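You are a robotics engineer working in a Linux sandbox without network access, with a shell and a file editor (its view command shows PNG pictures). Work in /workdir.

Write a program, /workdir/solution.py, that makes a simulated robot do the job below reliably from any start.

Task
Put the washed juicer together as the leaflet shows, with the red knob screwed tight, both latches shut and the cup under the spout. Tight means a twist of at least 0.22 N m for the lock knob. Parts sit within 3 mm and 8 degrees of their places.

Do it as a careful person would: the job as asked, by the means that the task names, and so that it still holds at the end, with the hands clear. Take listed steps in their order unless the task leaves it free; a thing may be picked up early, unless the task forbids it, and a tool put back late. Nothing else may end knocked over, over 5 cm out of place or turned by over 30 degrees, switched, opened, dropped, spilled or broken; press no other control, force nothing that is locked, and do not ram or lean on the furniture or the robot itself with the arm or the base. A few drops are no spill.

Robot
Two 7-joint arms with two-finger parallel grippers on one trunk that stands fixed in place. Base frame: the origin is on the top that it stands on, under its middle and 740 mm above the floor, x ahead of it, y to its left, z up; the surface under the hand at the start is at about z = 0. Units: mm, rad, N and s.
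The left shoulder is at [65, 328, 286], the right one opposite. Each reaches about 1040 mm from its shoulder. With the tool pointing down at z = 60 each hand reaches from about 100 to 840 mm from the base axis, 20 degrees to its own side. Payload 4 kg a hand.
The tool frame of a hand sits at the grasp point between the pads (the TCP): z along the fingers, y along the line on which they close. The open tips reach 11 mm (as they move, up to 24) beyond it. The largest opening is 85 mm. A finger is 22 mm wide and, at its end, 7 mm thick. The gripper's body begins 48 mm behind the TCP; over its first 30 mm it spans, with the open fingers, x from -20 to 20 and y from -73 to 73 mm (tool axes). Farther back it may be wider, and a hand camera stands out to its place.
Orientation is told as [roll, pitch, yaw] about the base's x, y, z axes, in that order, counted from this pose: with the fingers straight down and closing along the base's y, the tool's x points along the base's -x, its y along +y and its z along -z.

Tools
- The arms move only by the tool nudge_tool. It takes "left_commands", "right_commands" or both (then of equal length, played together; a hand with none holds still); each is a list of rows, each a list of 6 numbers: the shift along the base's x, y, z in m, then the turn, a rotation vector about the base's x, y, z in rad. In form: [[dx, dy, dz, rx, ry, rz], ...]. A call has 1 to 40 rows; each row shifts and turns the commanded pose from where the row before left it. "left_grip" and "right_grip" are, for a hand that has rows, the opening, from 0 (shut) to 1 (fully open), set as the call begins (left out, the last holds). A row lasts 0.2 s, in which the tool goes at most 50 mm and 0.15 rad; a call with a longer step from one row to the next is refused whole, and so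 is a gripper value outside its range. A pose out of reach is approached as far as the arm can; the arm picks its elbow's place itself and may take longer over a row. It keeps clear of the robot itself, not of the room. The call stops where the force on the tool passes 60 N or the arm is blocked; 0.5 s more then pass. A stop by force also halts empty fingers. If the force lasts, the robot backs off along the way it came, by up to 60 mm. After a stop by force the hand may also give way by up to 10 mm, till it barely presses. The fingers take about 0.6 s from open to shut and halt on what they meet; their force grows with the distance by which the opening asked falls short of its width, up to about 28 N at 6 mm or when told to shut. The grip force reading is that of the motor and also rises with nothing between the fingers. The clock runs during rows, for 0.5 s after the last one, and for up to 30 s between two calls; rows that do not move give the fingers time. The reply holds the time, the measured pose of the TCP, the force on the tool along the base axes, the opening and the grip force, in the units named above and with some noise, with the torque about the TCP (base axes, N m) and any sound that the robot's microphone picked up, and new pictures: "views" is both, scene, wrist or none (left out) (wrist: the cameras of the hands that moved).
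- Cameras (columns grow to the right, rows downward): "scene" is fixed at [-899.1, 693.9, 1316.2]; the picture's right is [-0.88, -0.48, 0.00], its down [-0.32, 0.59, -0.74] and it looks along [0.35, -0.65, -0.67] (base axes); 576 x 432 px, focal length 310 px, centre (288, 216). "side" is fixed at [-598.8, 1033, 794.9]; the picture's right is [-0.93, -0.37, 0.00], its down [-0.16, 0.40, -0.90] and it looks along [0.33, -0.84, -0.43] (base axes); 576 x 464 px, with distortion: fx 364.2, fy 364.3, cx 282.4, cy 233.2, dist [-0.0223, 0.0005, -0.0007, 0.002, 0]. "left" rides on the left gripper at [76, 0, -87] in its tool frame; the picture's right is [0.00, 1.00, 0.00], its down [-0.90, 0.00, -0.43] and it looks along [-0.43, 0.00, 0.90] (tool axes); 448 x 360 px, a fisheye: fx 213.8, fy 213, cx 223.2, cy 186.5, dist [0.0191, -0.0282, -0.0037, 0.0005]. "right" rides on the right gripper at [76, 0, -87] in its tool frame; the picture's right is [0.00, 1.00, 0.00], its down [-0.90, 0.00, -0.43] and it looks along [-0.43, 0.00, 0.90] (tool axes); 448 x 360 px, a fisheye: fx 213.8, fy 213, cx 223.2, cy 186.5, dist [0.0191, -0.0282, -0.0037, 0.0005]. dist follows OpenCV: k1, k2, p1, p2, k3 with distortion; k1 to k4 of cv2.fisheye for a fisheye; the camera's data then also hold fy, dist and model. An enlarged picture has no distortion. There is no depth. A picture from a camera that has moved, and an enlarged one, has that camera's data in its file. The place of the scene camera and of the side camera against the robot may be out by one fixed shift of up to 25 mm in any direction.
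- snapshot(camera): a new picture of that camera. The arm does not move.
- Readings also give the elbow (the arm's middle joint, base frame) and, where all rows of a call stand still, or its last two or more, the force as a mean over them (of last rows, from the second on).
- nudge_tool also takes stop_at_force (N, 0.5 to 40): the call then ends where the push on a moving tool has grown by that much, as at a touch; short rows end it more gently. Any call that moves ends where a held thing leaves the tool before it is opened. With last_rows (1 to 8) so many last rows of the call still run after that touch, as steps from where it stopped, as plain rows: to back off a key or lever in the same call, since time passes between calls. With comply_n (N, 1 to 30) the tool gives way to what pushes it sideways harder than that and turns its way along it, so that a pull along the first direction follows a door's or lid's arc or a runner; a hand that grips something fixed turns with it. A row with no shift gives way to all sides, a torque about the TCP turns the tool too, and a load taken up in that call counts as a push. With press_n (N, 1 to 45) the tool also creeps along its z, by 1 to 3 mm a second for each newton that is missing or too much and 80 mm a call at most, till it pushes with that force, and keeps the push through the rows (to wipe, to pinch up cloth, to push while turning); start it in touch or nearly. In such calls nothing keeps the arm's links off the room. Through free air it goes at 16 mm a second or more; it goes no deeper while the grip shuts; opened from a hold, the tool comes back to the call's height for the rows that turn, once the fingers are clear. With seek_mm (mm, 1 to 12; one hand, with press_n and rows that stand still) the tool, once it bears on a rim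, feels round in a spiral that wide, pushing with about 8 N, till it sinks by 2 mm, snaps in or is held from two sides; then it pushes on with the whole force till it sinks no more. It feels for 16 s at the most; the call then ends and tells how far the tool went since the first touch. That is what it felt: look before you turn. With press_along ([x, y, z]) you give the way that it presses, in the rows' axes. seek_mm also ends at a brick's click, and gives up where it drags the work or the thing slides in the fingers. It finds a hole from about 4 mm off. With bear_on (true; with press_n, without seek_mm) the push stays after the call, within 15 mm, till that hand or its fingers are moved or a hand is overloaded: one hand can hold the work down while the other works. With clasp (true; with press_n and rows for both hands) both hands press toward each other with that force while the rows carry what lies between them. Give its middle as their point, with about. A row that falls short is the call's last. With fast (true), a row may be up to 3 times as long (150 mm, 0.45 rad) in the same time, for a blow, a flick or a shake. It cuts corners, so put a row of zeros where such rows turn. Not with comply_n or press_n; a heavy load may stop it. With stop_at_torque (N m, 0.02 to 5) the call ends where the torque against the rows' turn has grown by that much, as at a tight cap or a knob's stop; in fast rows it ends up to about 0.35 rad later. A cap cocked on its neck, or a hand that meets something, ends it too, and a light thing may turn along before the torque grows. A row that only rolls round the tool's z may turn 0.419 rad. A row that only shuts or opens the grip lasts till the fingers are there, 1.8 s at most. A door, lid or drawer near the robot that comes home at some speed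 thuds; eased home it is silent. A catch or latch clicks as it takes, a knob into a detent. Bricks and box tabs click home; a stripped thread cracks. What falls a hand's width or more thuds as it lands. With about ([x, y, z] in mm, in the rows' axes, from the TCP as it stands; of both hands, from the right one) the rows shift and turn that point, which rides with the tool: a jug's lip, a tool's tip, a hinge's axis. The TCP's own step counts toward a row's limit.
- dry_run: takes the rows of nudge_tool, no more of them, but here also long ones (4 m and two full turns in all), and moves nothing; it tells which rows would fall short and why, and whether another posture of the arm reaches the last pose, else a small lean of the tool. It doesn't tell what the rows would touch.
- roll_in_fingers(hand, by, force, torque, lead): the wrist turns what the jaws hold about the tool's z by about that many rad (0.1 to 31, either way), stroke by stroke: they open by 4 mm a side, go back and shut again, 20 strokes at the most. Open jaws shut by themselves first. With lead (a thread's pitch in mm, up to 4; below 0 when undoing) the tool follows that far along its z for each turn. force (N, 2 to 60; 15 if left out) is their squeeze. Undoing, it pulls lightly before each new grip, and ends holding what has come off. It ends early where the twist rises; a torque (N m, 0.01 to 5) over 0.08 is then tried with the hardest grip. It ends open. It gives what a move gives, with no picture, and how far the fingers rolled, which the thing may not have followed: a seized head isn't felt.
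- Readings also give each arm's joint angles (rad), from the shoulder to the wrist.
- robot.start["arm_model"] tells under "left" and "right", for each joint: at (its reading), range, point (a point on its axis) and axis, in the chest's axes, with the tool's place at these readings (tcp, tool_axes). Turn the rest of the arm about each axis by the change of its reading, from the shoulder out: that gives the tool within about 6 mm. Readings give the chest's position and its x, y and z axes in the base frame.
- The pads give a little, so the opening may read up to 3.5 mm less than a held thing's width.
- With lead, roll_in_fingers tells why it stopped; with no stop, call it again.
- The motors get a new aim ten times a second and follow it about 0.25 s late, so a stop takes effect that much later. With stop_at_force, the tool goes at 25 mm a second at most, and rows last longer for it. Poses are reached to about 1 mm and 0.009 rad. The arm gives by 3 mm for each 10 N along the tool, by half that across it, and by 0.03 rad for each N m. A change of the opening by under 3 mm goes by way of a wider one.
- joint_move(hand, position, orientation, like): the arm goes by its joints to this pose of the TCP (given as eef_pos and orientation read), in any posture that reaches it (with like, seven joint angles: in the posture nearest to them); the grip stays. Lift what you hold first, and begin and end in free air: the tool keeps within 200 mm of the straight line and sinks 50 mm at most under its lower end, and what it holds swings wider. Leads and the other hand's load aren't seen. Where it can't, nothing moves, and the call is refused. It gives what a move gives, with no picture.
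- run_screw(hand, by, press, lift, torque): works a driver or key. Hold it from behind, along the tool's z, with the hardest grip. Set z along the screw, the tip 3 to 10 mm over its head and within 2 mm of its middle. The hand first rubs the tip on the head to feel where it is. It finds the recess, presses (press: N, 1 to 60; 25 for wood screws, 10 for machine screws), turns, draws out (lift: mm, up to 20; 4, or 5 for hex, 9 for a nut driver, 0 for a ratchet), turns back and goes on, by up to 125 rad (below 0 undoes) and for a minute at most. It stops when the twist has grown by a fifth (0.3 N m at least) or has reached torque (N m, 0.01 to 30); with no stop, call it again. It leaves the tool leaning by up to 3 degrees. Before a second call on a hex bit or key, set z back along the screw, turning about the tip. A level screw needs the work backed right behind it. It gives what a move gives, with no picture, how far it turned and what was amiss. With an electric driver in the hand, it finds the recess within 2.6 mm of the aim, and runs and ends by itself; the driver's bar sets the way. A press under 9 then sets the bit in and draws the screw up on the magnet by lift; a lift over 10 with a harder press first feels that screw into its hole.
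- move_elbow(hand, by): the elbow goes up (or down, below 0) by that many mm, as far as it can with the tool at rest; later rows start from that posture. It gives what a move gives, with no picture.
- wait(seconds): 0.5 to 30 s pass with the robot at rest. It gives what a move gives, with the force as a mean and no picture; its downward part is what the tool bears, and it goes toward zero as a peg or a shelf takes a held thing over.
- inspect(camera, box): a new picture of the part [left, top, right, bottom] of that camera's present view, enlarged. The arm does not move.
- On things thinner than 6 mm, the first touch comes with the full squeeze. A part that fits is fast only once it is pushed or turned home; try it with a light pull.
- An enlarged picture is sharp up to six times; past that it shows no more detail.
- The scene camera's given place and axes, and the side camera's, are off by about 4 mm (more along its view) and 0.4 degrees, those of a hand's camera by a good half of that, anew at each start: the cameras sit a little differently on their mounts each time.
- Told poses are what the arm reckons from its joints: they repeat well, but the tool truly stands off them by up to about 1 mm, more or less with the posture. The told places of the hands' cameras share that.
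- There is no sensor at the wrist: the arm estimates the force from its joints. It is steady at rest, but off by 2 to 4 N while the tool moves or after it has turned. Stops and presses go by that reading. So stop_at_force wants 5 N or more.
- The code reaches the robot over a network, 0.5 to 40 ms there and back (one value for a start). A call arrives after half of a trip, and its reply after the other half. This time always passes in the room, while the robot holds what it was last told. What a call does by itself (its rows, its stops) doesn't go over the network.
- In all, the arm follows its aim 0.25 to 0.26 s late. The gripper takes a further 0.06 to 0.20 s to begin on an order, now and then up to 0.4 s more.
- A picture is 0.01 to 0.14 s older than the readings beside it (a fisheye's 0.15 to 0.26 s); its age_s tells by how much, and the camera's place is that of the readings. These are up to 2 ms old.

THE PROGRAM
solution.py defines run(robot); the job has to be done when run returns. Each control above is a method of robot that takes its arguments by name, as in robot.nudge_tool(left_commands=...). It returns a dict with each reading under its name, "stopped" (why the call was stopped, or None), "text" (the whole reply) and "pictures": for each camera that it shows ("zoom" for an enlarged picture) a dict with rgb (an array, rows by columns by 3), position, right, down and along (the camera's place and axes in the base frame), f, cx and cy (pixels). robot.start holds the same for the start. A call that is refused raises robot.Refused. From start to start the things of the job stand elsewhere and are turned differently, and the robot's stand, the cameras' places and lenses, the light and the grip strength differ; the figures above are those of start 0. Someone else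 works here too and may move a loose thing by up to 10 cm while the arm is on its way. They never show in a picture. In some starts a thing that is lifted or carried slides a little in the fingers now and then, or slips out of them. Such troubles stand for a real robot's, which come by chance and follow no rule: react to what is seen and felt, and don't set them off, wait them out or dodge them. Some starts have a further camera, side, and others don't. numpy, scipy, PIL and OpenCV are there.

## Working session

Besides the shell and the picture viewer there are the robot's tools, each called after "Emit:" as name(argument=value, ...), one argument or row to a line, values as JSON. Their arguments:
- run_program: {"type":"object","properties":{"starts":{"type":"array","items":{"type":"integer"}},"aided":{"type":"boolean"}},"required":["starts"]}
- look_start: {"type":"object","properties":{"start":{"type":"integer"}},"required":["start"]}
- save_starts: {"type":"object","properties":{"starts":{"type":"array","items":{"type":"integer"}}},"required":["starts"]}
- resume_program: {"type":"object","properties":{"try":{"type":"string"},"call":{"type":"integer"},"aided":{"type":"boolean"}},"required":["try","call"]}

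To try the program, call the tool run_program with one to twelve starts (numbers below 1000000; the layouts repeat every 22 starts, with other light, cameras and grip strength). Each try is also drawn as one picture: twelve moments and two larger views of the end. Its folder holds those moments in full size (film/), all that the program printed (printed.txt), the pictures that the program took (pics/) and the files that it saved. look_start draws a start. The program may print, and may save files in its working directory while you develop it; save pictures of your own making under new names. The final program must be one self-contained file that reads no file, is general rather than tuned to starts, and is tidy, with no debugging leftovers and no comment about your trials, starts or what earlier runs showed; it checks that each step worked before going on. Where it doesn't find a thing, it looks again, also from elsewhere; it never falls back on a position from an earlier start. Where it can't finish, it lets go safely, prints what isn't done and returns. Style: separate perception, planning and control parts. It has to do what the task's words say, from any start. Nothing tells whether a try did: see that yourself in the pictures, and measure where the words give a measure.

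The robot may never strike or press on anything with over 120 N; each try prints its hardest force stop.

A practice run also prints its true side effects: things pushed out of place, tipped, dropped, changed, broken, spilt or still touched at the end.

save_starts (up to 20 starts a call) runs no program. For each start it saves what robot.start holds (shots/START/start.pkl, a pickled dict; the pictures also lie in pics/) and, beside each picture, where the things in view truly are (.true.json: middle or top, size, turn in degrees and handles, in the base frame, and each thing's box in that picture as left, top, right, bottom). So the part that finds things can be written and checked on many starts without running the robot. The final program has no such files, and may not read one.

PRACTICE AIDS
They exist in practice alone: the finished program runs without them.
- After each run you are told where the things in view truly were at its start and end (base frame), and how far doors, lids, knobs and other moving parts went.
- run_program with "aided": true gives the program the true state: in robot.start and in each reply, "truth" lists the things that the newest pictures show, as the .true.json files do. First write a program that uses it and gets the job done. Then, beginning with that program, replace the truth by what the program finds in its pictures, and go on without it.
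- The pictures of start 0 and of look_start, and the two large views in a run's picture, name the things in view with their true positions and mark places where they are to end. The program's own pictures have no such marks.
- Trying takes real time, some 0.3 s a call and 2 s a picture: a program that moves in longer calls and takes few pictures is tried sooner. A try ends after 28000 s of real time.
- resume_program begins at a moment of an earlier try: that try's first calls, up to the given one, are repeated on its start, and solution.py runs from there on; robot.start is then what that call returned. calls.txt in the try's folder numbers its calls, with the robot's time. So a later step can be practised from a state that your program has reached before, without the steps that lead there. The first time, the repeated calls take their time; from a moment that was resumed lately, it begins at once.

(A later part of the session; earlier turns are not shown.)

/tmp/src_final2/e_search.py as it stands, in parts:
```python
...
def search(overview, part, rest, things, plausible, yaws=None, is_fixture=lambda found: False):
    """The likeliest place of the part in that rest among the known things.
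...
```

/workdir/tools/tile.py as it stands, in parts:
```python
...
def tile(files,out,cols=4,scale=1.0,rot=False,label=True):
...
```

Emit:
run_program(
  starts=[170,171,172,173,174,175,176,177,178,179,180,181],
  aided=false,
)

```text
start 170: the program ran to its end; ended at 1047 s after 529 calls; force stops 0; side effects: none; picture: runs/037_start170/film.png
truly, at the start (base frame, mm): juicer motor unit middle [375.0, -419.0, 72.0], turned -95.0 degrees; pulp drawer middle [169.0, -791.0, 39.0], turned 131.0 degrees; juice bowl middle [385.0, -681.0, 23.0], turned -73.0 degrees; seal collar middle [159.0, -232.0, 8.0], turned -96.0 degrees; drive coupling middle [189.0, -354.0, 8.0], turned 101.0 degrees; mesh basket middle [466.0, -145.0, 19.0], turned 83.0 degrees; juicer cover middle [526.0, 28.0, 40.0], turned -88.0 degrees; feed dish middle [278.0, -205.0, 15.0], turned -93.0 degrees; food pusher middle [204.0, 54.0, 43.0], turned -50.0 degrees; spout tip middle [69.0, -71.0, 13.0], turned -23.0 degrees; tasting cup middle [70.0, -535.0, 40.0], turned -52.0 degrees; lock knob middle [207.0, -455.0, 11.0], turned 27.0 degrees; right lid latch middle [337.0, -505.0, 106.0], turned to 30.0 degrees (shut 0.0, open 30.0); left lid latch middle [356.0, -273.0, 106.0], turned to 30.0 degrees (shut 0.0, open 30.0); juicer leaflet middle [643.0, -540.0, 133.0], turned -90.0 degrees
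truly, at the end (base frame, mm): juicer motor unit middle [376.0, -419.0, 72.0], turned -95.0 degrees; pulp drawer middle [290.0, -383.0, 49.0], turned -95.0 degrees; juice bowl middle [373.0, -409.0, 118.0], turned -94.0 degrees; seal collar middle [414.0, -394.0, 106.0], turned -28.0 degrees; drive coupling middle [415.0, -394.0, 122.0], turned 145.0 degrees; mesh basket middle [416.0, -394.0, 137.0], turned 25.0 degrees; juicer cover middle [374.0, -391.0, 174.0], turned -95.0 degrees; feed dish middle [415.0, -395.0, 213.0], turned -124.0 degrees; food pusher middle [414.0, -395.0, 205.0], turned -131.0 degrees; spout tip middle [406.0, -495.0, 114.0], turned -95.0 degrees; tasting cup middle [406.0, -501.0, 48.0], turned 110.0 degrees; lock knob middle [414.0, -394.0, 141.0], turned 70.0 degrees; black bearing block middle [202.0, 755.0, 18.0], turned -90.0 degrees; bridge bar middle [195.0, 665.0, 8.0], turned 0.0 degrees; white bearing block middle [202.0, 810.0, 26.0], turned -90.0 degrees; right lid latch middle [340.0, -473.0, 115.0], turned to 0.0 degrees (shut 0.0, open 30.0)
truly, parts that move: right lid latch turns from 0 (shut) to 30 (open) degrees: 30 at the start, -0 to 30 on the way, 0 at the end; left lid latch turns from 0 (shut) to 30 (open) degrees: 30 at the start, -0 to 30 on the way, 0 at the end

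start 171: the program ran to its end; ended at 946 s after 451 calls; force stops 0; side effects: none; picture: runs/037_start171/film.png
truly, at the start (base frame, mm): juicer motor unit middle [368.0, -233.0, 72.0], turned -86.0 degrees; pulp drawer middle [133.0, -467.0, 39.0], turned 7.0 degrees; juice bowl middle [415.0, -468.0, 23.0], turned -90.0 degrees; seal collar middle [126.0, -41.0, 8.0], turned 132.0 degrees; drive coupling middle [138.0, -132.0, 8.0], turned -39.0 degrees; mesh basket middle [641.0, 3.0, 19.0], turned -55.0 degrees; juicer cover middle [443.0, 219.0, 40.0], turned -95.0 degrees; feed dish middle [365.0, 8.0, 15.0], turned -162.0 degrees; food pusher middle [106.0, 125.0, 43.0], turned 21.0 degrees; spout tip middle [176.0, 151.0, 13.0], turned -1.0 degrees; tasting cup middle [247.0, -518.0, 40.0], turned -149.0 degrees; lock knob middle [176.0, -254.0, 11.0], turned -178.0 degrees; left lid latch middle [327.0, -91.0, 106.0], turned to 30.0 degrees (shut 0.0, open 30.0); right lid latch middle [342.0, -324.0, 106.0], turned to 30.0 degrees (shut 0.0, open 30.0); juicer leaflet middle [645.0, -341.0, 133.0], turned -89.0 degrees
truly, at the end (base frame, mm): juicer motor unit middle [368.0, -233.0, 72.0], turned -86.0 degrees; pulp drawer middle [278.0, -211.0, 49.0], turned -86.0 degrees; juice bowl middle [364.0, -224.0, 118.0], turned -86.0 degrees; seal collar middle [403.0, -203.0, 106.0], turned 101.0 degrees; drive coupling middle [403.0, -203.0, 122.0], turned -26.0 degrees; mesh basket middle [403.0, -203.0, 137.0], turned -86.0 degrees; juicer cover middle [363.0, -205.0, 174.0], turned -86.0 degrees; feed dish middle [404.0, -202.0, 213.0], turned -115.0 degrees; food pusher middle [405.0, -203.0, 205.0], turned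 -64.0 degrees; spout tip middle [410.0, -304.0, 114.0], turned -86.0 degrees; tasting cup middle [409.0, -310.0, 48.0], turned -25.0 degrees; lock knob middle [403.0, -203.0, 141.0], turned -171.0 degrees; thumb nut middle [195.0, 653.0, 8.0], turned -90.0 degrees; bridge bar middle [195.0, 743.0, 8.0], turned 0.0 degrees; thumb nut middle [195.0, 597.0, 8.0], turned -90.0 degrees; thumb nut middle [195.0, 541.0, 8.0], turned -90.0 degrees
truly, parts that move: left lid latch turns from 0 (shut) to 30 (open) degrees: 30 at the start, -0 to 30 on the way, 0 at the end; right lid latch turns from 0 (shut) to 30 (open) degrees: 30 at the start, -0 to 30 on the way, 0 at the end

start 172: the program ran to its end; ended at 1323 s after 608 calls; force stops 0; side effects: none; picture: runs/037_start172/film.png
truly, at the start (base frame, mm): juicer motor unit middle [328.0, -277.0, 72.0], turned -172.0 degrees; pulp drawer middle [215.0, -501.0, 39.0], turned -15.0 degrees; juice bowl middle [384.0, -549.0, 23.0], turned 174.0 degrees; seal collar middle [243.0, 107.0, 8.0], turned -142.0 degrees; drive coupling middle [146.0, -148.0, 8.0], turned 8.0 degrees; mesh basket middle [438.0, -55.0, 19.0], turned 150.0 degrees; juicer cover middle [420.0, 185.0, 40.0], turned -94.0 degrees; feed dish middle [202.0, -34.0, 15.0], turned -110.0 degrees; food pusher middle [243.0, 222.0, 43.0], turned 158.0 degrees; spout tip middle [105.0, 85.0, 13.0], turned 94.0 degrees; tasting cup middle [103.0, -234.0, 40.0], turned -176.0 degrees; lock knob middle [81.0, -43.0, 11.0], turned -68.0 degrees; left lid latch middle [466.0, -225.0, 106.0], turned to 30.0 degrees (shut 0.0, open 30.0); right lid latch middle [235.0, -259.0, 106.0], turned to 30.0 degrees (shut 0.0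, open 30.0); juicer leaflet middle [597.0, -400.0, 133.0], turned -90.0 degrees; crank middle [199.0, 344.0, 13.0], turned -90.0 degrees
truly, at the end (base frame, mm): juicer motor unit middle [328.0, -277.0, 72.0], turned -172.0 degrees; pulp drawer middle [342.0, -185.0, 49.0], turned -172.0 degrees; juice bowl middle [337.0, -272.0, 118.0], turned -171.0 degrees; seal collar middle [361.0, -309.0, 106.0], turned 166.0 degrees; drive coupling middle [361.0, -309.0, 122.0], turned 69.0 degrees; mesh basket middle [361.0, -310.0, 137.0], turned 128.0 degrees; juicer cover middle [355.0, -269.0, 174.0], turned -171.0 degrees; feed dish middle [361.0, -308.0, 213.0], turned 2.0 degrees; food pusher middle [362.0, -308.0, 205.0], turned 88.0 degrees; spout tip middle [261.0, -324.0, 114.0], turned -172.0 degrees; tasting cup middle [255.0, -323.0, 48.0], turned 55.0 degrees; lock knob middle [361.0, -309.0, 141.0], turned -65.0 degrees; bridge bar middle [145.0, 693.0, 8.0], turned 0.0 degrees; thumb nut middle [145.0, 603.0, 8.0], turned -90.0 degrees; bridge bar middle [145.0, 815.0, 8.0], turned 0.0 degrees; thumb nut middle [145.0, 547.0, 8.0], turned -90.0 degrees
truly, parts that move: left lid latch turns from 0 (shut) to 30 (open) degrees: 30 at the start, -0 to 30 on the way, 0 at the end; right lid latch turns from 0 (shut) to 30 (open) degrees: 30 at the start, -0 to 30 on the way, 0 at the end
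Trying again: the pulp drawer slipped out of the fingers.
Trying again: the left hand cannot reach its goal.

start 173: the program ran to its end; ended at 1210 s after 557 calls; force stops 0; side effects: none; picture: runs/037_start173/film.png
truly, at the start (base frame, mm): juicer motor unit middle [340.0, -330.0, 72.0], turned -96.0 degrees; pulp drawer middle [167.0, -619.0, 39.0], turned 137.0 degrees; juice bowl middle [371.0, -591.0, 23.0], turned -96.0 degrees; seal collar middle [78.0, -111.0, 8.0], turned 128.0 degrees; drive coupling middle [123.0, -215.0, 8.0], turned 1.0 degrees; mesh basket middle [581.0, -138.0, 19.0], turned 164.0 degrees; juicer cover middle [449.0, 126.0, 40.0], turned -83.0 degrees; feed dish middle [341.0, -106.0, 15.0], turned -132.0 degrees; food pusher middle [164.0, 22.0, 43.0], turned -66.0 degrees; spout tip middle [67.0, 115.0, 13.0], turned 144.0 degrees; tasting cup middle [128.0, -453.0, 40.0], turned 1.0 degrees; lock knob middle [515.0, -421.0, 11.0], turned -122.0 degrees; left lid latch middle [322.0, -183.0, 106.0], turned to 30.0 degrees (shut 0.0, open 30.0); right lid latch middle [300.0, -415.0, 106.0], turned to 30.0 degrees (shut 0.0, open 30.0); juicer leaflet middle [647.0, -450.0, 133.0], turned -90.0 degrees
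truly, at the end (base frame, mm): juicer motor unit middle [340.0, -330.0, 72.0], turned -96.0 degrees; pulp drawer middle [254.0, -295.0, 49.0], turned -96.0 degrees; juice bowl middle [337.0, -320.0, 118.0], turned -96.0 degrees; seal collar middle [378.0, -306.0, 106.0], turned -147.0 degrees; drive coupling middle [379.0, -306.0, 122.0], turned 24.0 degrees; mesh basket middle [380.0, -305.0, 137.0], turned 144.0 degrees; juicer cover middle [339.0, -302.0, 174.0], turned -96.0 degrees; feed dish middle [379.0, -306.0, 213.0], turned -170.0 degrees; food pusher middle [379.0, -305.0, 205.0], turned -132.0 degrees; spout tip middle [369.0, -406.0, 114.0], turned -96.0 degrees; tasting cup middle [367.0, -412.0, 48.0], turned -5.0 degrees; lock knob middle [379.0, -306.0, 141.0], turned -127.0 degrees; bridge bar middle [195.0, 643.0, 8.0], turned 0.0 degrees; bridge bar middle [195.0, 765.0, 8.0], turned 0.0 degrees; thumb nut middle [195.0, 553.0, 8.0], turned -90.0 degrees; thumb nut middle [195.0, 497.0, 8.0], turned -90.0 degrees
truly, parts that move: left lid latch turns from 0 (shut) to 30 (open) degrees: 30 at the start, 0 to 30 on the way, 0 at the end; right lid latch turns from 0 (shut) to 30 (open) degrees: 30 at the start, -0 to 30 on the way, 0 at the end
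Trying again: the pulp drawer slipped out of the fingers.
Trying again: the coupling slipped out of the fingers.

start 174: the program ran to its end; ended at 1020 s after 512 calls; force stops 0; side effects: none; picture: runs/037_start174/film.png
truly, at the start (base frame, mm): juicer motor unit middle [372.0, -431.0, 72.0], turned -176.0 degrees; pulp drawer middle [238.0, -739.0, 39.0], turned 97.0 degrees; juice bowl middle [429.0, -727.0, 23.0], turned -179.0 degrees; seal collar middle [145.0, -38.0, 8.0], turned -33.0 degrees; drive coupling middle [186.0, -376.0, 8.0], turned -71.0 degrees; mesh basket middle [477.0, -189.0, 19.0], turned -94.0 degrees; juicer cover middle [404.0, 14.0, 40.0], turned -97.0 degrees; feed dish middle [313.0, -180.0, 15.0], turned -173.0 degrees; food pusher middle [75.0, -226.0, 43.0], turned -28.0 degrees; spout tip middle [199.0, -527.0, 13.0], turned 52.0 degrees; tasting cup middle [36.0, -584.0, 40.0], turned 133.0 degrees; lock knob middle [78.0, -503.0, 11.0], turned 114.0 degrees; left lid latch middle [514.0, -390.0, 106.0], turned to 30.0 degrees (shut 0.0, open 30.0); right lid latch middle [281.0, -406.0, 106.0], turned to 30.0 degrees (shut 0.0, open 30.0); juicer leaflet middle [646.0, -543.0, 133.0], turned -89.0 degrees; cane trough middle [500.0, 250.0, 12.0], turned -90.0 degrees
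truly, at the end (base frame, mm): juicer motor unit middle [372.0, -431.0, 72.0], turned -176.0 degrees; pulp drawer middle [392.0, -341.0, 49.0], turned -176.0 degrees; juice bowl middle [382.0, -427.0, 118.0], turned -176.0 degrees; seal collar middle [402.0, -465.0, 106.0], turned -74.0 degrees; drive coupling middle [403.0, -466.0, 122.0], turned -56.0 degrees; mesh basket middle [403.0, -466.0, 137.0], turned -116.0 degrees; juicer cover middle [400.0, -425.0, 174.0], turned -176.0 degrees; feed dish middle [403.0, -466.0, 213.0], turned 132.0 degrees; food pusher middle [402.0, -466.0, 205.0], turned 140.0 degrees; spout tip middle [302.0, -472.0, 114.0], turned -177.0 degrees; tasting cup middle [296.0, -473.0, 48.0], turned -149.0 degrees; black bearing block middle [202.0, 755.0, 18.0], turned -90.0 degrees; bridge bar middle [195.0, 665.0, 8.0], turned 0.0 degrees; white bearing block middle [202.0, 810.0, 26.0], turned -90.0 degrees; bridge bar middle [195.0, 543.0, 8.0], turned 0.0 degrees; right lid latch middle [314.0, -403.0, 115.0], turned to 0.0 degrees (shut 0.0, open 30.0)
truly, parts that move: left lid latch turns from 0 (shut) to 30 (open) degrees: 30 at the start, -0 to 30 on the way, 0 at the end; right lid latch turns from 0 (shut) to 30 (open) degrees: 30 at the start, -0 to 30 on the way, 0 at the end
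Trying again: the bowl is not where it was.

start 175: the program ran to its end; ended at 1518 s after 807 calls; force stops 1, the hardest at 71 N; side effects: none; picture: runs/037_start175/film.png
truly, at the start (base frame, mm): juicer motor unit middle [395.0, -686.0, 72.0], turned -98.0 degrees; pulp drawer middle [128.0, -1021.0, 39.0], turned -160.0 degrees; juice bowl middle [422.0, -965.0, 23.0], turned -90.0 degrees; seal collar middle [193.0, -389.0, 8.0], turned 69.0 degrees; drive coupling middle [210.0, -558.0, 8.0], turned 83.0 degrees; mesh basket middle [391.0, -467.0, 19.0], turned -7.0 degrees; juicer cover middle [399.0, -289.0, 40.0], turned -79.0 degrees; feed dish middle [166.0, -702.0, 15.0], turned 44.0 degrees; food pusher middle [84.0, -514.0, 43.0], turned 85.0 degrees; spout tip middle [176.0, -321.0, 13.0], turned -16.0 degrees; tasting cup middle [232.0, -887.0, 40.0], turned -147.0 degrees; lock knob middle [154.0, -820.0, 11.0], turned -149.0 degrees; cane mill leaflet middle [647.0, 100.0, 133.0], turned -90.0 degrees; cane trough middle [500.0, -50.0, 12.0], turned -90.0 degrees; cane trough middle [395.0, -50.0, 12.0], turned -90.0 degrees; crank middle [250.0, -106.0, 13.0], turned -90.0 degrees
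truly, at the end (base frame, mm): juicer motor unit middle [395.0, -686.0, 72.0], turned -98.0 degrees; pulp drawer middle [311.0, -646.0, 49.0], turned -98.0 degrees; juice bowl middle [392.0, -676.0, 118.0], turned -97.0 degrees; seal collar middle [435.0, -663.0, 106.0], turned -89.0 degrees; drive coupling middle [435.0, -663.0, 122.0], turned 143.0 degrees; mesh basket middle [436.0, -662.0, 137.0], turned -37.0 degrees; juicer cover middle [395.0, -658.0, 174.0], turned -97.0 degrees; feed dish middle [434.0, -664.0, 213.0], turned 38.0 degrees; food pusher middle [434.0, -663.0, 205.0], turned 18.0 degrees; spout tip middle [421.0, -763.0, 114.0], turned -99.0 degrees; tasting cup middle [420.0, -771.0, 48.0], turned -124.0 degrees; lock knob middle [435.0, -663.0, 141.0], turned -126.0 degrees; right lid latch middle [356.0, -738.0, 115.0], turned to 0.0 degrees (shut 0.0, open 30.0); left lid latch middle [379.0, -571.0, 115.0], turned to 0.0 degrees (shut 0.0, open 30.0); white bearing block middle [202.0, 675.0, 26.0], turned -90.0 degrees; black bearing block middle [202.0, 620.0, 18.0], turned -90.0 degrees
truly, parts that move: right lid latch turns from 0 (shut) to 30 (open) degrees: 30 at the start, -0 to 30 on the way, 0 at the end; left lid latch turns from 0 (shut) to 30 (open) degrees: 30 at the start, -0 to 30 on the way, 0 at the end
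Trying again: the pulp drawer is not where it was.
Trying again: the spout tip slipped out of the fingers.
Trying again: the left hand met something.
Trying again: the cover slipped out of the fingers.
Trying again: the cover slipped out of the fingers.

start 176: the program ran to its end; ended at 1303 s after 602 calls; force stops 0; side effects: none; picture: runs/037_start176/film.png
truly, at the start (base frame, mm): juicer motor unit middle [361.0, -184.0, 72.0], turned -89.0 degrees; pulp drawer middle [42.0, -518.0, 39.0], turned 139.0 degrees; juice bowl middle [404.0, -469.0, 23.0], turned -166.0 degrees; seal collar middle [138.0, 223.0, 8.0], turned -45.0 degrees; drive coupling middle [207.0, -19.0, 8.0], turned 67.0 degrees; mesh basket middle [594.0, -23.0, 19.0], turned 125.0 degrees; juicer cover middle [479.0, 240.0, 40.0], turned -73.0 degrees; feed dish middle [334.0, 30.0, 15.0], turned -94.0 degrees; food pusher middle [274.0, 183.0, 43.0], turned -34.0 degrees; spout tip middle [122.0, 119.0, 13.0], turned -122.0 degrees; tasting cup middle [174.0, -304.0, 40.0], turned -82.0 degrees; lock knob middle [509.0, -174.0, 11.0], turned -86.0 degrees; left lid latch middle [328.0, -40.0, 106.0], turned to 30.0 degrees (shut 0.0, open 30.0); cane trough middle [500.0, 450.0, 12.0], turned -90.0 degrees; cane trough middle [395.0, 450.0, 12.0], turned -90.0 degrees; crank middle [250.0, 394.0, 13.0], turned -90.0 degrees
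truly, at the end (base frame, mm): juicer motor unit middle [361.0, -184.0, 72.0], turned -89.0 degrees; pulp drawer middle [272.0, -158.0, 49.0], turned -90.0 degrees; juice bowl middle [357.0, -174.0, 118.0], turned -89.0 degrees; seal collar middle [397.0, -155.0, 106.0], turned -44.0 degrees; drive coupling middle [397.0, -155.0, 122.0], turned 31.0 degrees; mesh basket middle [397.0, -154.0, 137.0], turned 151.0 degrees; juicer cover middle [357.0, -156.0, 174.0], turned -89.0 degrees; feed dish middle [398.0, -156.0, 213.0], turned -35.0 degrees; food pusher middle [397.0, -155.0, 205.0], turned 173.0 degrees; spout tip middle [399.0, -256.0, 114.0], turned -89.0 degrees; tasting cup middle [399.0, -262.0, 48.0], turned -35.0 degrees; lock knob middle [397.0, -156.0, 141.0], turned -25.0 degrees; thumb nut middle [195.0, 653.0, 8.0], turned -90.0 degrees; bridge bar middle [195.0, 743.0, 8.0], turned 0.0 degrees; thumb nut middle [195.0, 597.0, 8.0], turned -90.0 degrees; thumb nut middle [195.0, 541.0, 8.0], turned -90.0 degrees
truly, parts that move: left lid latch turns from 0 (shut) to 30 (open) degrees: 30 at the start, -0 to 30 on the way, 0 at the end; right lid latch turns from 0 (shut) to 30 (open) degrees: 30 at the start, -0 to 30 on the way, 0 at the end
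Trying again: the bowl is not where it was.
Trying again: the cover slipped out of the fingers.
Trying again: the pusher slipped out of the fingers.

start 177: the program ran to its end; ended at 1098 s after 534 calls; force stops 0; side effects: none; picture: runs/037_start177/film.png
truly, at the start (base frame, mm): juicer motor unit middle [357.0, -219.0, 72.0], turned 91.0 degrees; pulp drawer middle [-35.0, -448.0, 39.0], turned 18.0 degrees; juice bowl middle [362.0, -471.0, 23.0], turned -94.0 degrees; seal collar middle [183.0, 50.0, 8.0], turned -134.0 degrees; drive coupling middle [144.0, -153.0, 8.0], turned -87.0 degrees; mesh basket middle [516.0, -22.0, 19.0], turned 100.0 degrees; juicer cover middle [387.0, 194.0, 40.0], turned -91.0 degrees; feed dish middle [312.0, 34.0, 15.0], turned -97.0 degrees; food pusher middle [50.0, 214.0, 43.0], turned 162.0 degrees; spout tip middle [172.0, -44.0, 13.0], turned -26.0 degrees; tasting cup middle [155.0, -435.0, 40.0], turned -41.0 degrees; lock knob middle [79.0, -516.0, 11.0], turned 24.0 degrees; left lid latch middle [391.0, -363.0, 106.0], turned to 30.0 degrees (shut 0.0, open 30.0); juicer leaflet middle [597.0, -400.0, 133.0], turned -90.0 degrees; right lid latch middle [387.0, -130.0, 106.0], turned to 30.0 degrees (shut 0.0, open 30.0)
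truly, at the end (base frame, mm): juicer motor unit middle [357.0, -220.0, 72.0], turned 91.0 degrees; pulp drawer middle [446.0, -246.0, 49.0], turned 91.0 degrees; juice bowl middle [360.0, -230.0, 118.0], turned 91.0 degrees; seal collar middle [321.0, -248.0, 106.0], turned -179.0 degrees; drive coupling middle [321.0, -248.0, 122.0], turned -29.0 degrees; mesh basket middle [321.0, -249.0, 137.0], turned 91.0 degrees; juicer cover middle [361.0, -248.0, 174.0], turned 91.0 degrees; feed dish middle [321.0, -248.0, 213.0], turned -140.0 degrees; food pusher middle [321.0, -249.0, 205.0], turned 134.0 degrees; spout tip middle [319.0, -147.0, 114.0], turned 91.0 degrees; tasting cup middle [318.0, -140.0, 48.0], turned 123.0 degrees; lock knob middle [320.0, -248.0, 141.0], turned 54.0 degrees; bridge bar middle [145.0, 693.0, 8.0], turned 0.0 degrees; thumb nut middle [145.0, 603.0, 8.0], turned -90.0 degrees; bridge bar middle [145.0, 815.0, 8.0], turned 0.0 degrees; thumb nut middle [145.0, 547.0, 8.0], turned -90.0 degrees
truly, parts that move: left lid latch turns from 0 (shut) to 30 (open) degrees: 30 at the start, -0 to 30 on the way, 0 at the end; right lid latch turns from 0 (shut) to 30 (open) degrees: 30 at the start, -0 to 30 on the way, 0 at the end

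start 178: the program ran to its end; ended at 972 s after 472 calls; force stops 0; side effects: none; picture: runs/037_start178/film.png
truly, at the start (base frame, mm): juicer motor unit middle [365.0, -289.0, 72.0], turned -90.0 degrees; pulp drawer middle [164.0, -444.0, 39.0], turned -2.0 degrees; juice bowl middle [384.0, -592.0, 23.0], turned -88.0 degrees; seal collar middle [129.0, -2.0, 8.0], turned -176.0 degrees; drive coupling middle [185.0, -115.0, 8.0], turned 37.0 degrees; mesh basket middle [565.0, -118.0, 19.0], turned 10.0 degrees; juicer cover middle [438.0, 118.0, 40.0], turned -93.0 degrees; feed dish middle [394.0, -58.0, 15.0], turned -85.0 degrees; food pusher middle [128.0, 225.0, 43.0], turned -155.0 degrees; spout tip middle [285.0, -88.0, 13.0], turned 139.0 degrees; tasting cup middle [196.0, -303.0, 40.0], turned 74.0 degrees; lock knob middle [434.0, -439.0, 11.0], turned 63.0 degrees; right lid latch middle [334.0, -378.0, 106.0], turned to 30.0 degrees (shut 0.0, open 30.0); left lid latch middle [334.0, -144.0, 106.0], turned to 30.0 degrees (shut 0.0, open 30.0); cane trough middle [500.0, 350.0, 12.0], turned -90.0 degrees; juicer leaflet middle [647.0, -450.0, 133.0], turned -90.0 degrees
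truly, at the end (base frame, mm): juicer motor unit middle [366.0, -289.0, 72.0], turned -90.0 degrees; pulp drawer middle [277.0, -261.0, 49.0], turned -90.0 degrees; juice bowl middle [362.0, -279.0, 118.0], turned -90.0 degrees; seal collar middle [403.0, -261.0, 106.0], turned 110.0 degrees; drive coupling middle [402.0, -261.0, 122.0], turned 29.0 degrees; mesh basket middle [402.0, -262.0, 137.0], turned 29.0 degrees; juicer cover middle [362.0, -261.0, 174.0], turned -90.0 degrees; feed dish middle [402.0, -260.0, 213.0], turned -111.0 degrees; food pusher middle [401.0, -262.0, 205.0], turned 130.0 degrees; spout tip middle [402.0, -362.0, 114.0], turned -90.0 degrees; tasting cup middle [402.0, -368.0, 48.0], turned 120.0 degrees; lock knob middle [402.0, -261.0, 141.0], turned 72.0 degrees; bridge bar middle [195.0, 643.0, 8.0], turned 0.0 degrees; bridge bar middle [195.0, 765.0, 8.0], turned 0.0 degrees; black bearing block middle [202.0, 855.0, 18.0], turned -90.0 degrees; thumb nut middle [195.0, 553.0, 8.0], turned -90.0 degrees
truly, parts that move: right lid latch turns from 0 (shut) to 30 (open) degrees: 30 at the start, -0 to 30 on the way, 0 at the end; left lid latch turns from 0 (shut) to 30 (open) degrees: 30 at the start, -0 to 30 on the way, 0 at the end
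Trying again: the bowl is not where it was.

start 179: the program ran to its end; ended at 1321 s after 626 calls; force stops 0; side effects: none; picture: runs/037_start179/film.png
truly, at the start (base frame, mm): juicer motor unit middle [410.0, -242.0, 72.0], turned 89.0 degrees; pulp drawer middle [69.0, -459.0, 39.0], turned 172.0 degrees; juice bowl middle [420.0, -633.0, 23.0], turned -179.0 degrees; seal collar middle [177.0, -114.0, 8.0], turned 124.0 degrees; drive coupling middle [308.0, 136.0, 8.0], turned 23.0 degrees; mesh basket middle [470.0, -55.0, 19.0], turned -90.0 degrees; juicer cover middle [492.0, 113.0, 40.0], turned 96.0 degrees; feed dish middle [325.0, -55.0, 15.0], turned -90.0 degrees; food pusher middle [143.0, 123.0, 43.0], turned -71.0 degrees; spout tip middle [119.0, 36.0, 13.0], turned -159.0 degrees; tasting cup middle [186.0, -513.0, 40.0], turned 43.0 degrees; lock knob middle [344.0, -440.0, 11.0], turned 128.0 degrees; left lid latch middle [439.0, -387.0, 106.0], turned to 30.0 degrees (shut 0.0, open 30.0); right lid latch middle [444.0, -154.0, 106.0], turned to 30.0 degrees (shut 0.0, open 30.0); juicer leaflet middle [647.0, -450.0, 133.0], turned -90.0 degrees; cane trough middle [500.0, 350.0, 12.0], turned -90.0 degrees
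truly, at the end (base frame, mm): juicer motor unit middle [410.0, -242.0, 72.0], turned 89.0 degrees; pulp drawer middle [499.0, -270.0, 49.0], turned 89.0 degrees; juice bowl middle [414.0, -252.0, 118.0], turned 89.0 degrees; seal collar middle [374.0, -269.0, 106.0], turned 81.0 degrees; drive coupling middle [373.0, -269.0, 122.0], turned -31.0 degrees; mesh basket middle [374.0, -269.0, 137.0], turned -91.0 degrees; juicer cover middle [413.0, -270.0, 174.0], turned 89.0 degrees; feed dish middle [373.0, -269.0, 213.0], turned -119.0 degrees; food pusher middle [373.0, -270.0, 205.0], turned -131.0 degrees; spout tip middle [375.0, -168.0, 114.0], turned 90.0 degrees; tasting cup middle [375.0, -164.0, 48.0], turned -2.0 degrees; lock knob middle [373.0, -269.0, 141.0], turned 142.0 degrees; bridge bar middle [195.0, 643.0, 8.0], turned 0.0 degrees; bridge bar middle [195.0, 765.0, 8.0], turned 0.0 degrees; thumb nut middle [195.0, 553.0, 8.0], turned -90.0 degrees; thumb nut middle [195.0, 497.0, 8.0], turned -90.0 degrees
truly, parts that move: left lid latch turns from 0 (shut) to 30 (open) degrees: 30 at the start, -0 to 30 on the way, 0 at the end; right lid latch turns from 0 (shut) to 30 (open) degrees: 30 at the start, -0 to 30 on the way, 0 at the end
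Trying again: the pulp drawer slipped out of the fingers.
Trying again: the cover slipped out of the fingers.

start 180: the program ran to its end; ended at 1756 s after 832 calls; force stops 0; side effects: none; picture: runs/037_start180/film.png
truly, at the start (base frame, mm): juicer motor unit middle [352.0, -297.0, 72.0], turned -84.0 degrees; pulp drawer middle [134.0, -463.0, 39.0], turned -177.0 degrees; juice bowl middle [329.0, -593.0, 23.0], turned -173.0 degrees; seal collar middle [161.0, -34.0, 8.0], turned -137.0 degrees; drive coupling middle [124.0, 52.0, 8.0], turned -64.0 degrees; mesh basket middle [546.0, -72.0, 19.0], turned 92.0 degrees; juicer cover middle [454.0, 242.0, 40.0], turned -82.0 degrees; feed dish middle [350.0, -77.0, 15.0], turned -113.0 degrees; food pusher middle [196.0, 276.0, 43.0], turned -41.0 degrees; spout tip middle [289.0, 31.0, 13.0], turned -102.0 degrees; tasting cup middle [148.0, -204.0, 40.0], turned 36.0 degrees; lock knob middle [141.0, -368.0, 11.0], turned 11.0 degrees; right lid latch middle [329.0, -389.0, 106.0], turned to 30.0 degrees (shut 0.0, open 30.0); left lid latch middle [306.0, -157.0, 106.0], turned to 30.0 degrees (shut 0.0, open 30.0); juicer leaflet middle [606.0, -457.0, 133.0], turned -94.0 degrees
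truly, at the end (base frame, mm): juicer motor unit middle [352.0, -297.0, 72.0], turned -84.0 degrees; pulp drawer middle [261.0, -280.0, 49.0], turned -84.0 degrees; juice bowl middle [348.0, -288.0, 118.0], turned -84.0 degrees; seal collar middle [386.0, -266.0, 106.0], turned 175.0 degrees; drive coupling middle [386.0, -266.0, 122.0], turned -144.0 degrees; mesh basket middle [386.0, -266.0, 137.0], turned 96.0 degrees; juicer cover middle [346.0, -270.0, 174.0], turned -84.0 degrees; feed dish middle [386.0, -266.0, 213.0], turned -149.0 degrees; food pusher middle [386.0, -266.0, 205.0], turned 11.0 degrees; spout tip middle [396.0, -366.0, 114.0], turned -84.0 degrees; tasting cup middle [397.0, -372.0, 48.0], turned 85.0 degrees; lock knob middle [386.0, -266.0, 141.0], turned 34.0 degrees; thumb nut middle [195.0, 653.0, 8.0], turned -90.0 degrees; bridge bar middle [195.0, 743.0, 8.0], turned 0.0 degrees; thumb nut middle [195.0, 597.0, 8.0], turned -90.0 degrees; thumb nut middle [195.0, 541.0, 8.0], turned -90.0 degrees
truly, parts that move: right lid latch turns from 0 (shut) to 30 (open) degrees: 30 at the start, -0 to 30 on the way, 0 at the end; left lid latch turns from 0 (shut) to 30 (open) degrees: 30 at the start, -0 to 30 on the way, 0 at the end
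Trying again: the lock knob is not where it was.
Trying again: the bowl is not where it was.
Trying again: the basket slipped out of the fingers.
Trying again: the pusher slipped out of the fingers.
Trying again: the pusher slipped out of the fingers.
Trying again: the pusher slipped out of the fingers.

start 181: the program ran to its end; ended at 1170 s after 515 calls; force stops 0; side effects: none; picture: runs/037_start181/film.png
truly, at the start (base frame, mm): juicer motor unit middle [368.0, 3.0, 72.0], turned 6.0 degrees; pulp drawer middle [145.0, -55.0, 39.0], turned 56.0 degrees; juice bowl middle [386.0, -294.0, 23.0], turned 171.0 degrees; seal collar middle [229.0, 500.0, 8.0], turned 11.0 degrees; drive coupling middle [135.0, 65.0, 8.0], turned 25.0 degrees; mesh basket middle [619.0, 150.0, 19.0], turned 101.0 degrees; juicer cover middle [462.0, 435.0, 40.0], turned -75.0 degrees; feed dish middle [314.0, 233.0, 15.0], turned -54.0 degrees; food pusher middle [243.0, 360.0, 43.0], turned 7.0 degrees; spout tip middle [92.0, 240.0, 13.0], turned -94.0 degrees; tasting cup middle [190.0, -390.0, 40.0], turned -165.0 degrees; lock knob middle [101.0, -202.0, 11.0], turned 172.0 degrees; right lid latch middle [459.0, -20.0, 106.0], turned to 30.0 degrees (shut 0.0, open 30.0); left lid latch middle [227.0, -43.0, 106.0], turned to 30.0 degrees (shut 0.0, open 30.0); crank middle [250.0, 594.0, 13.0], turned -90.0 degrees; cane trough middle [395.0, 650.0, 12.0], turned -90.0 degrees
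truly, at the end (base frame, mm): juicer motor unit middle [368.0, 3.0, 72.0], turned 6.0 degrees; pulp drawer middle [351.0, -89.0, 49.0], turned 6.0 degrees; juice bowl middle [358.0, -2.0, 118.0], turned 6.0 degrees; seal collar middle [336.0, 36.0, 106.0], turned -15.0 degrees; drive coupling middle [337.0, 36.0, 122.0], turned 65.0 degrees; mesh basket middle [337.0, 36.0, 137.0], turned 65.0 degrees; juicer cover middle [340.0, -4.0, 174.0], turned 6.0 degrees; feed dish middle [337.0, 36.0, 213.0], turned -18.0 degrees; food pusher middle [336.0, 36.0, 205.0], turned -16.0 degrees; spout tip middle [437.0, 46.0, 114.0], turned 6.0 degrees; tasting cup middle [443.0, 46.0, 48.0], turned -54.0 degrees; lock knob middle [337.0, 37.0, 141.0], turned -139.0 degrees; thumb nut middle [195.0, 685.0, 8.0], turned -90.0 degrees; thumb nut middle [195.0, 741.0, 8.0], turned -90.0 degrees; crank middle [250.0, 594.0, 13.0], turned -90.0 degrees; thumb nut middle [195.0, 797.0, 8.0], turned -90.0 degrees
truly, parts that move: right lid latch turns from 0 (shut) to 30 (open) degrees: 30 at the start, -0 to 30 on the way, 0 at the end; left lid latch turns from 0 (shut) to 30 (open) degrees: 30 at the start, -0 to 30 on the way, 0 at the end
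Trying again: the pulp drawer is not where it was.
```

```bash
cd /workdir; diff solution.py tools/final3.py.txt && echo same; cat > /tmp/e037.txt <<'EOF'
170 376,-419,72,-95 290,-383,49,-95 373,-409,118,-94 414,-394,106,-28 415,-394,122,145 416,-394,137,25 374,-391,174,-95 415,-395,213,-124 414,-395,205,-131 406,-495,114,-95 406,-501,48,110 414,-394,141,70
171 368,-233,72,-86 278,-211,49,-86 364,-224,118,-86 403,-203,106,101 403,-203,122,-26 403,-203,137,-86 363,-205,174,-86 404,-202,213,-115 405,-203,205,-64 410,-304,114,-86 409,-310,48,-25 403,-203,141,-171
172 328,-277,72,-172 342,-185,49,-172 337,-272,118,-171 361,-309,106,166 361,-309,122,69 361,-310,137,128 355,-269,174,-171 361,-308,213,2 362,-308,205,88 261,-324,114,-172 255,-323,48,55 361,-309,141,-65
173 340,-330,72,-96 254,-295,49,-96 337,-320,118,-96 378,-306,106,-147 379,-306,122,24 380,-305,137,144 339,-302,174,-96 379,-306,213,-170 379,-305,205,-132 369,-406,114,-96 367,-412,48,-5 379,-306,141,-127
174 372,-431,72,-176 392,-341,49,-176 382,-427,118,-176 402,-465,106,-74 403,-466,122,-56 403,-466,137,-116 400,-425,174,-176 403,-466,213,132 402,-466,205,140 302,-472,114,-177 296,-473,48,-149 -
175 395,-686,72,-98 311,-646,49,-98 392,-676,118,-97 435,-663,106,-89 435,-663,122,143 436,-662,137,-37 395,-658,174,-97 434,-664,213,38 434,-663,205,18 421,-763,114,-99 420,-771,48,-124 435,-663,141,-126
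176 361,-184,72,-89 272,-158,49,-90 357,-174,118,-89 397,-155,106,-44 397,-155,122,31 397,-154,137,151 357,-156,174,-89 398,-156,213,-35 397,-155,205,173 399,-256,114,-89 399,-262,48,-35 397,-156,141,-25
177 357,-220,72,91 446,-246,49,91 360,-230,118,91 321,-248,106,-179 321,-248,122,-29 321,-249,137,91 361,-248,174,91 321,-248,213,-140 321,-249,205,134 319,-147,114,91 318,-140,48,123 320,-248,141,54
178 366,-289,72,-90 277,-261,49,-90 362,-279,118,-90 403,-261,106,110 402,-261,122,29 402,-262,137,29 362,-261,174,-90 402,-260,213,-111 401,-262,205,130 402,-362,114,-90 402,-368,48,120 402,-261,141,72
179 410,-242,72,89 499,-270,49,89 414,-252,118,89 374,-269,106,81 373,-269,122,-31 374,-269,137,-91 413,-270,174,89 373,-269,213,-119 373,-270,205,-131 375,-168,114,90 375,-164,48,-2 373,-269,141,142
180 352,-297,72,-84 261,-280,49,-84 348,-288,118,-84 386,-266,106,175 386,-266,122,-144 386,-266,137,96 346,-270,174,-84 386,-266,213,-149 386,-266,205,11 396,-366,114,-84 397,-372,48,85 386,-266,141,34
181 368,3,72,6 351,-89,49,6 358,-2,118,6 336,36,106,-15 337,36,122,65 337,36,137,65 340,-4,174,6 337,36,213,-18 336,36,205,-16 437,46,114,6 443,46,48,-54 337,37,141,-139
EOF
cd tools; cat end2.py; python3 end2.py /tmp/e037.txt; ls /workdir/runs | tail -15
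```

```text
same
"""end2.py file: rows 'start motor drawer bowl collar coupling basket cover dish pusher tip cup knob', each x,y,z,yaw"""
from common import *
ORDER=[MOTOR,DRAWER,BOWL,COLLAR,COUPLING,BASKET,COVER,DISH,PUSHER,TIP,CUP,KNOB]
H={MOTOR:144,DRAWER:78.3,BOWL:45,COLLAR:15,COUPLING:16,BASKET:38,COVER:80,DISH:30,PUSHER:86,TIP:25.2,CUP:80.5,KNOB:22}
OFF={p:o for p,o in NAMES.values()}
for l in open(sys.argv[1]):
    w=l.split(); T={p:np.array(x.split(','),float) for p,x in zip(ORDER,w[1:]) if x!='-'}
    pose={p:upright(*t[:3],math.radians(t[3]))@shift(*OFF[p],-H[p]/2) for p,t in T.items()}
    M=pose[MOTOR]; P={MOTOR:M}; out=[]
    for p in PARTS:
        P[p]=P[p.mate]@p.seat
        if p not in T: continue
        ref=T.get(COUPLING,T[MOTOR])[3] if p is BASKET else T[MOTOR][3]
        out.append((np.linalg.norm(pose[p][:3,3]-P[p][:3,3]),abs(math.degrees(wrap(math.radians(T[p][3]-ref),p.period))) if p.period else 0,p.name))
    a=max(out); b=max(out,key=lambda o:o[1]); print(w[0],f'worst {a[0]:.1f} mm {a[2]:12} worst turn {b[1]:.0f} deg {b[2]:12}',len(out),'parts')
170 worst 1.2 mm basket       worst turn 1 deg bowl         11 parts
171 worst 2.6 mm pusher       worst turn 0 deg coupling     11 parts
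172 worst 1.7 mm pusher       worst turn 1 deg coupling     11 parts
173 worst 2.2 mm pulp drawer  worst turn 0 deg coupling     11 parts
174 worst 1.9 mm pulp drawer  worst turn 1 deg spout tip    10 parts
175 worst 1.7 mm cup          worst turn 1 deg coupling     11 parts
176 worst 1.4 mm basket       worst turn 1 deg pulp drawer  11 parts
177 worst 2.0 mm cup          worst turn 0 deg coupling     11 parts
178 worst 1.8 mm pusher       worst turn 1 deg coupling     11 parts
179 worst 1.6 mm cup          worst turn 1 deg spout tip    11 parts
180 worst 1.6 mm pulp drawer  worst turn 0 deg basket       11 parts
181 worst 1.6 mm pulp drawer  worst turn 1 deg coupling     11 parts
035_start158
035_start169
036_start168
037_start170
037_start171
037_start172
037_start173
037_start174
037_start175
037_start176
037_start177
037_start178
037_start179
037_start180
037_start181
```

```bash
cd /workdir/runs; for d in 037_start17[45]; do echo == $d; ls $d; cat $d/printed.txt; ls $d/pics | tail -12; done
```

```text
== 037_start174
calls.txt
film
film.png
pics
printed.txt
solution.py
Trying again: the bowl is not where it was.
546_zoom.json
546_zoom.png
548_zoom.json
548_zoom.png
550_zoom.json
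550_zoom.png
552_zoom.json
552_zoom.png
554_zoom.json
554_zoom.png
556_zoom.json
556_zoom.png
== 037_start175
calls.txt
film
film.png
pics
printed.txt
solution.py
Trying again: the pulp drawer is not where it was.
Trying again: the spout tip slipped out of the fingers.
Trying again: the left hand met something.
Trying again: the cover slipped out of the fingers.
Trying again: the cover slipped out of the fingers.
845_zoom.json
845_zoom.png
847_zoom.json
847_zoom.png
849_zoom.json
849_zoom.png
851_zoom.json
851_zoom.png
853_zoom.json
853_zoom.png
855_zoom.json
855_zoom.png
```

```bash
cd /workdir/tools; cat tile.py; python3 - <<'EOF'
from tile import tile
import glob,re
files=[]
for s in range(170,182):
    z=sorted(glob.glob(f'/workdir/runs/037_start{s}/pics/*_zoom.png'),key=lambda f:int(re.search(r'(\d+)_zoom',f).group(1)))
    files.append(z[-1])
print(files)
tile(files,'/workdir/view/a.png',4,0.7)
EOF
ls /workdir/runs/037_start175/film; grep -n -i -E "stop|force" /workdir/runs/037_start175/calls.txt | cut -c1-200 | head -5; wc -l /workdir/runs/037_start175/calls.txt
```

```text
import sys
from PIL import Image, ImageDraw
def tile(files,out,cols=4,scale=1.0,rot=False,label=True):
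    ims=[Image.open(f).convert('RGB') if isinstance(f,str) else Image.fromarray(f) for f in files]
    if rot: ims=[i.rotate(180) for i in ims]
    ims=[i.resize((int(i.width*scale),int(i.height*scale)),Image.LANCZOS) for i in ims]
    W=max(i.width for i in ims);H=max(i.height for i in ims)
    rows=(len(ims)+cols-1)//cols
    im=Image.new('RGB',(W*min(cols,len(ims)),H*rows))
    for k,i in enumerate(ims):
        if label and isinstance(files[k],str): ImageDraw.Draw(i).text((2,2),files[k].split('/')[-1],fill=(255,255,0))
        im.paste(i,((k%cols)*W,(k//cols)*H))
    im.save(out)
if __name__=='__main__':
    tile(sys.argv[4:],sys.argv[1],int(sys.argv[2]),float(sys.argv[3]))
['/workdir/runs/037_start170/pics/574_zoom.png', '/workdir/runs/037_start171/pics/494_zoom.png', '/workdir/runs/037_start172/pics/651_zoom.png', '/workdir/runs/037_start173/pics/601_zoom.png', '/workdir/runs/037_start174/pics/556_zoom.png', '/workdir/runs/037_start175/pics/855_zoom.png', '/workdir/runs/037_start176/pics/648_zoom.png', '/workdir/runs/037_start177/pics/578_zoom.png', '/workdir/runs/037_start178/pics/515_zoom.png', '/workdir/runs/037_start179/pics/668_zoom.png', '/workdir/runs/037_start180/pics/882_zoom.png', '/workdir/runs/037_start181/pics/557_zoom.png']
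00_0s.png
01_28s.png
02_111s.png
03_149s.png
04_239s.png
05_339s.png
06_449s.png
07_642s.png
08_793s.png
09_1043s.png
10_1432s.png
11_1518s.png
807 /workdir/runs/037_start175/calls.txt
```

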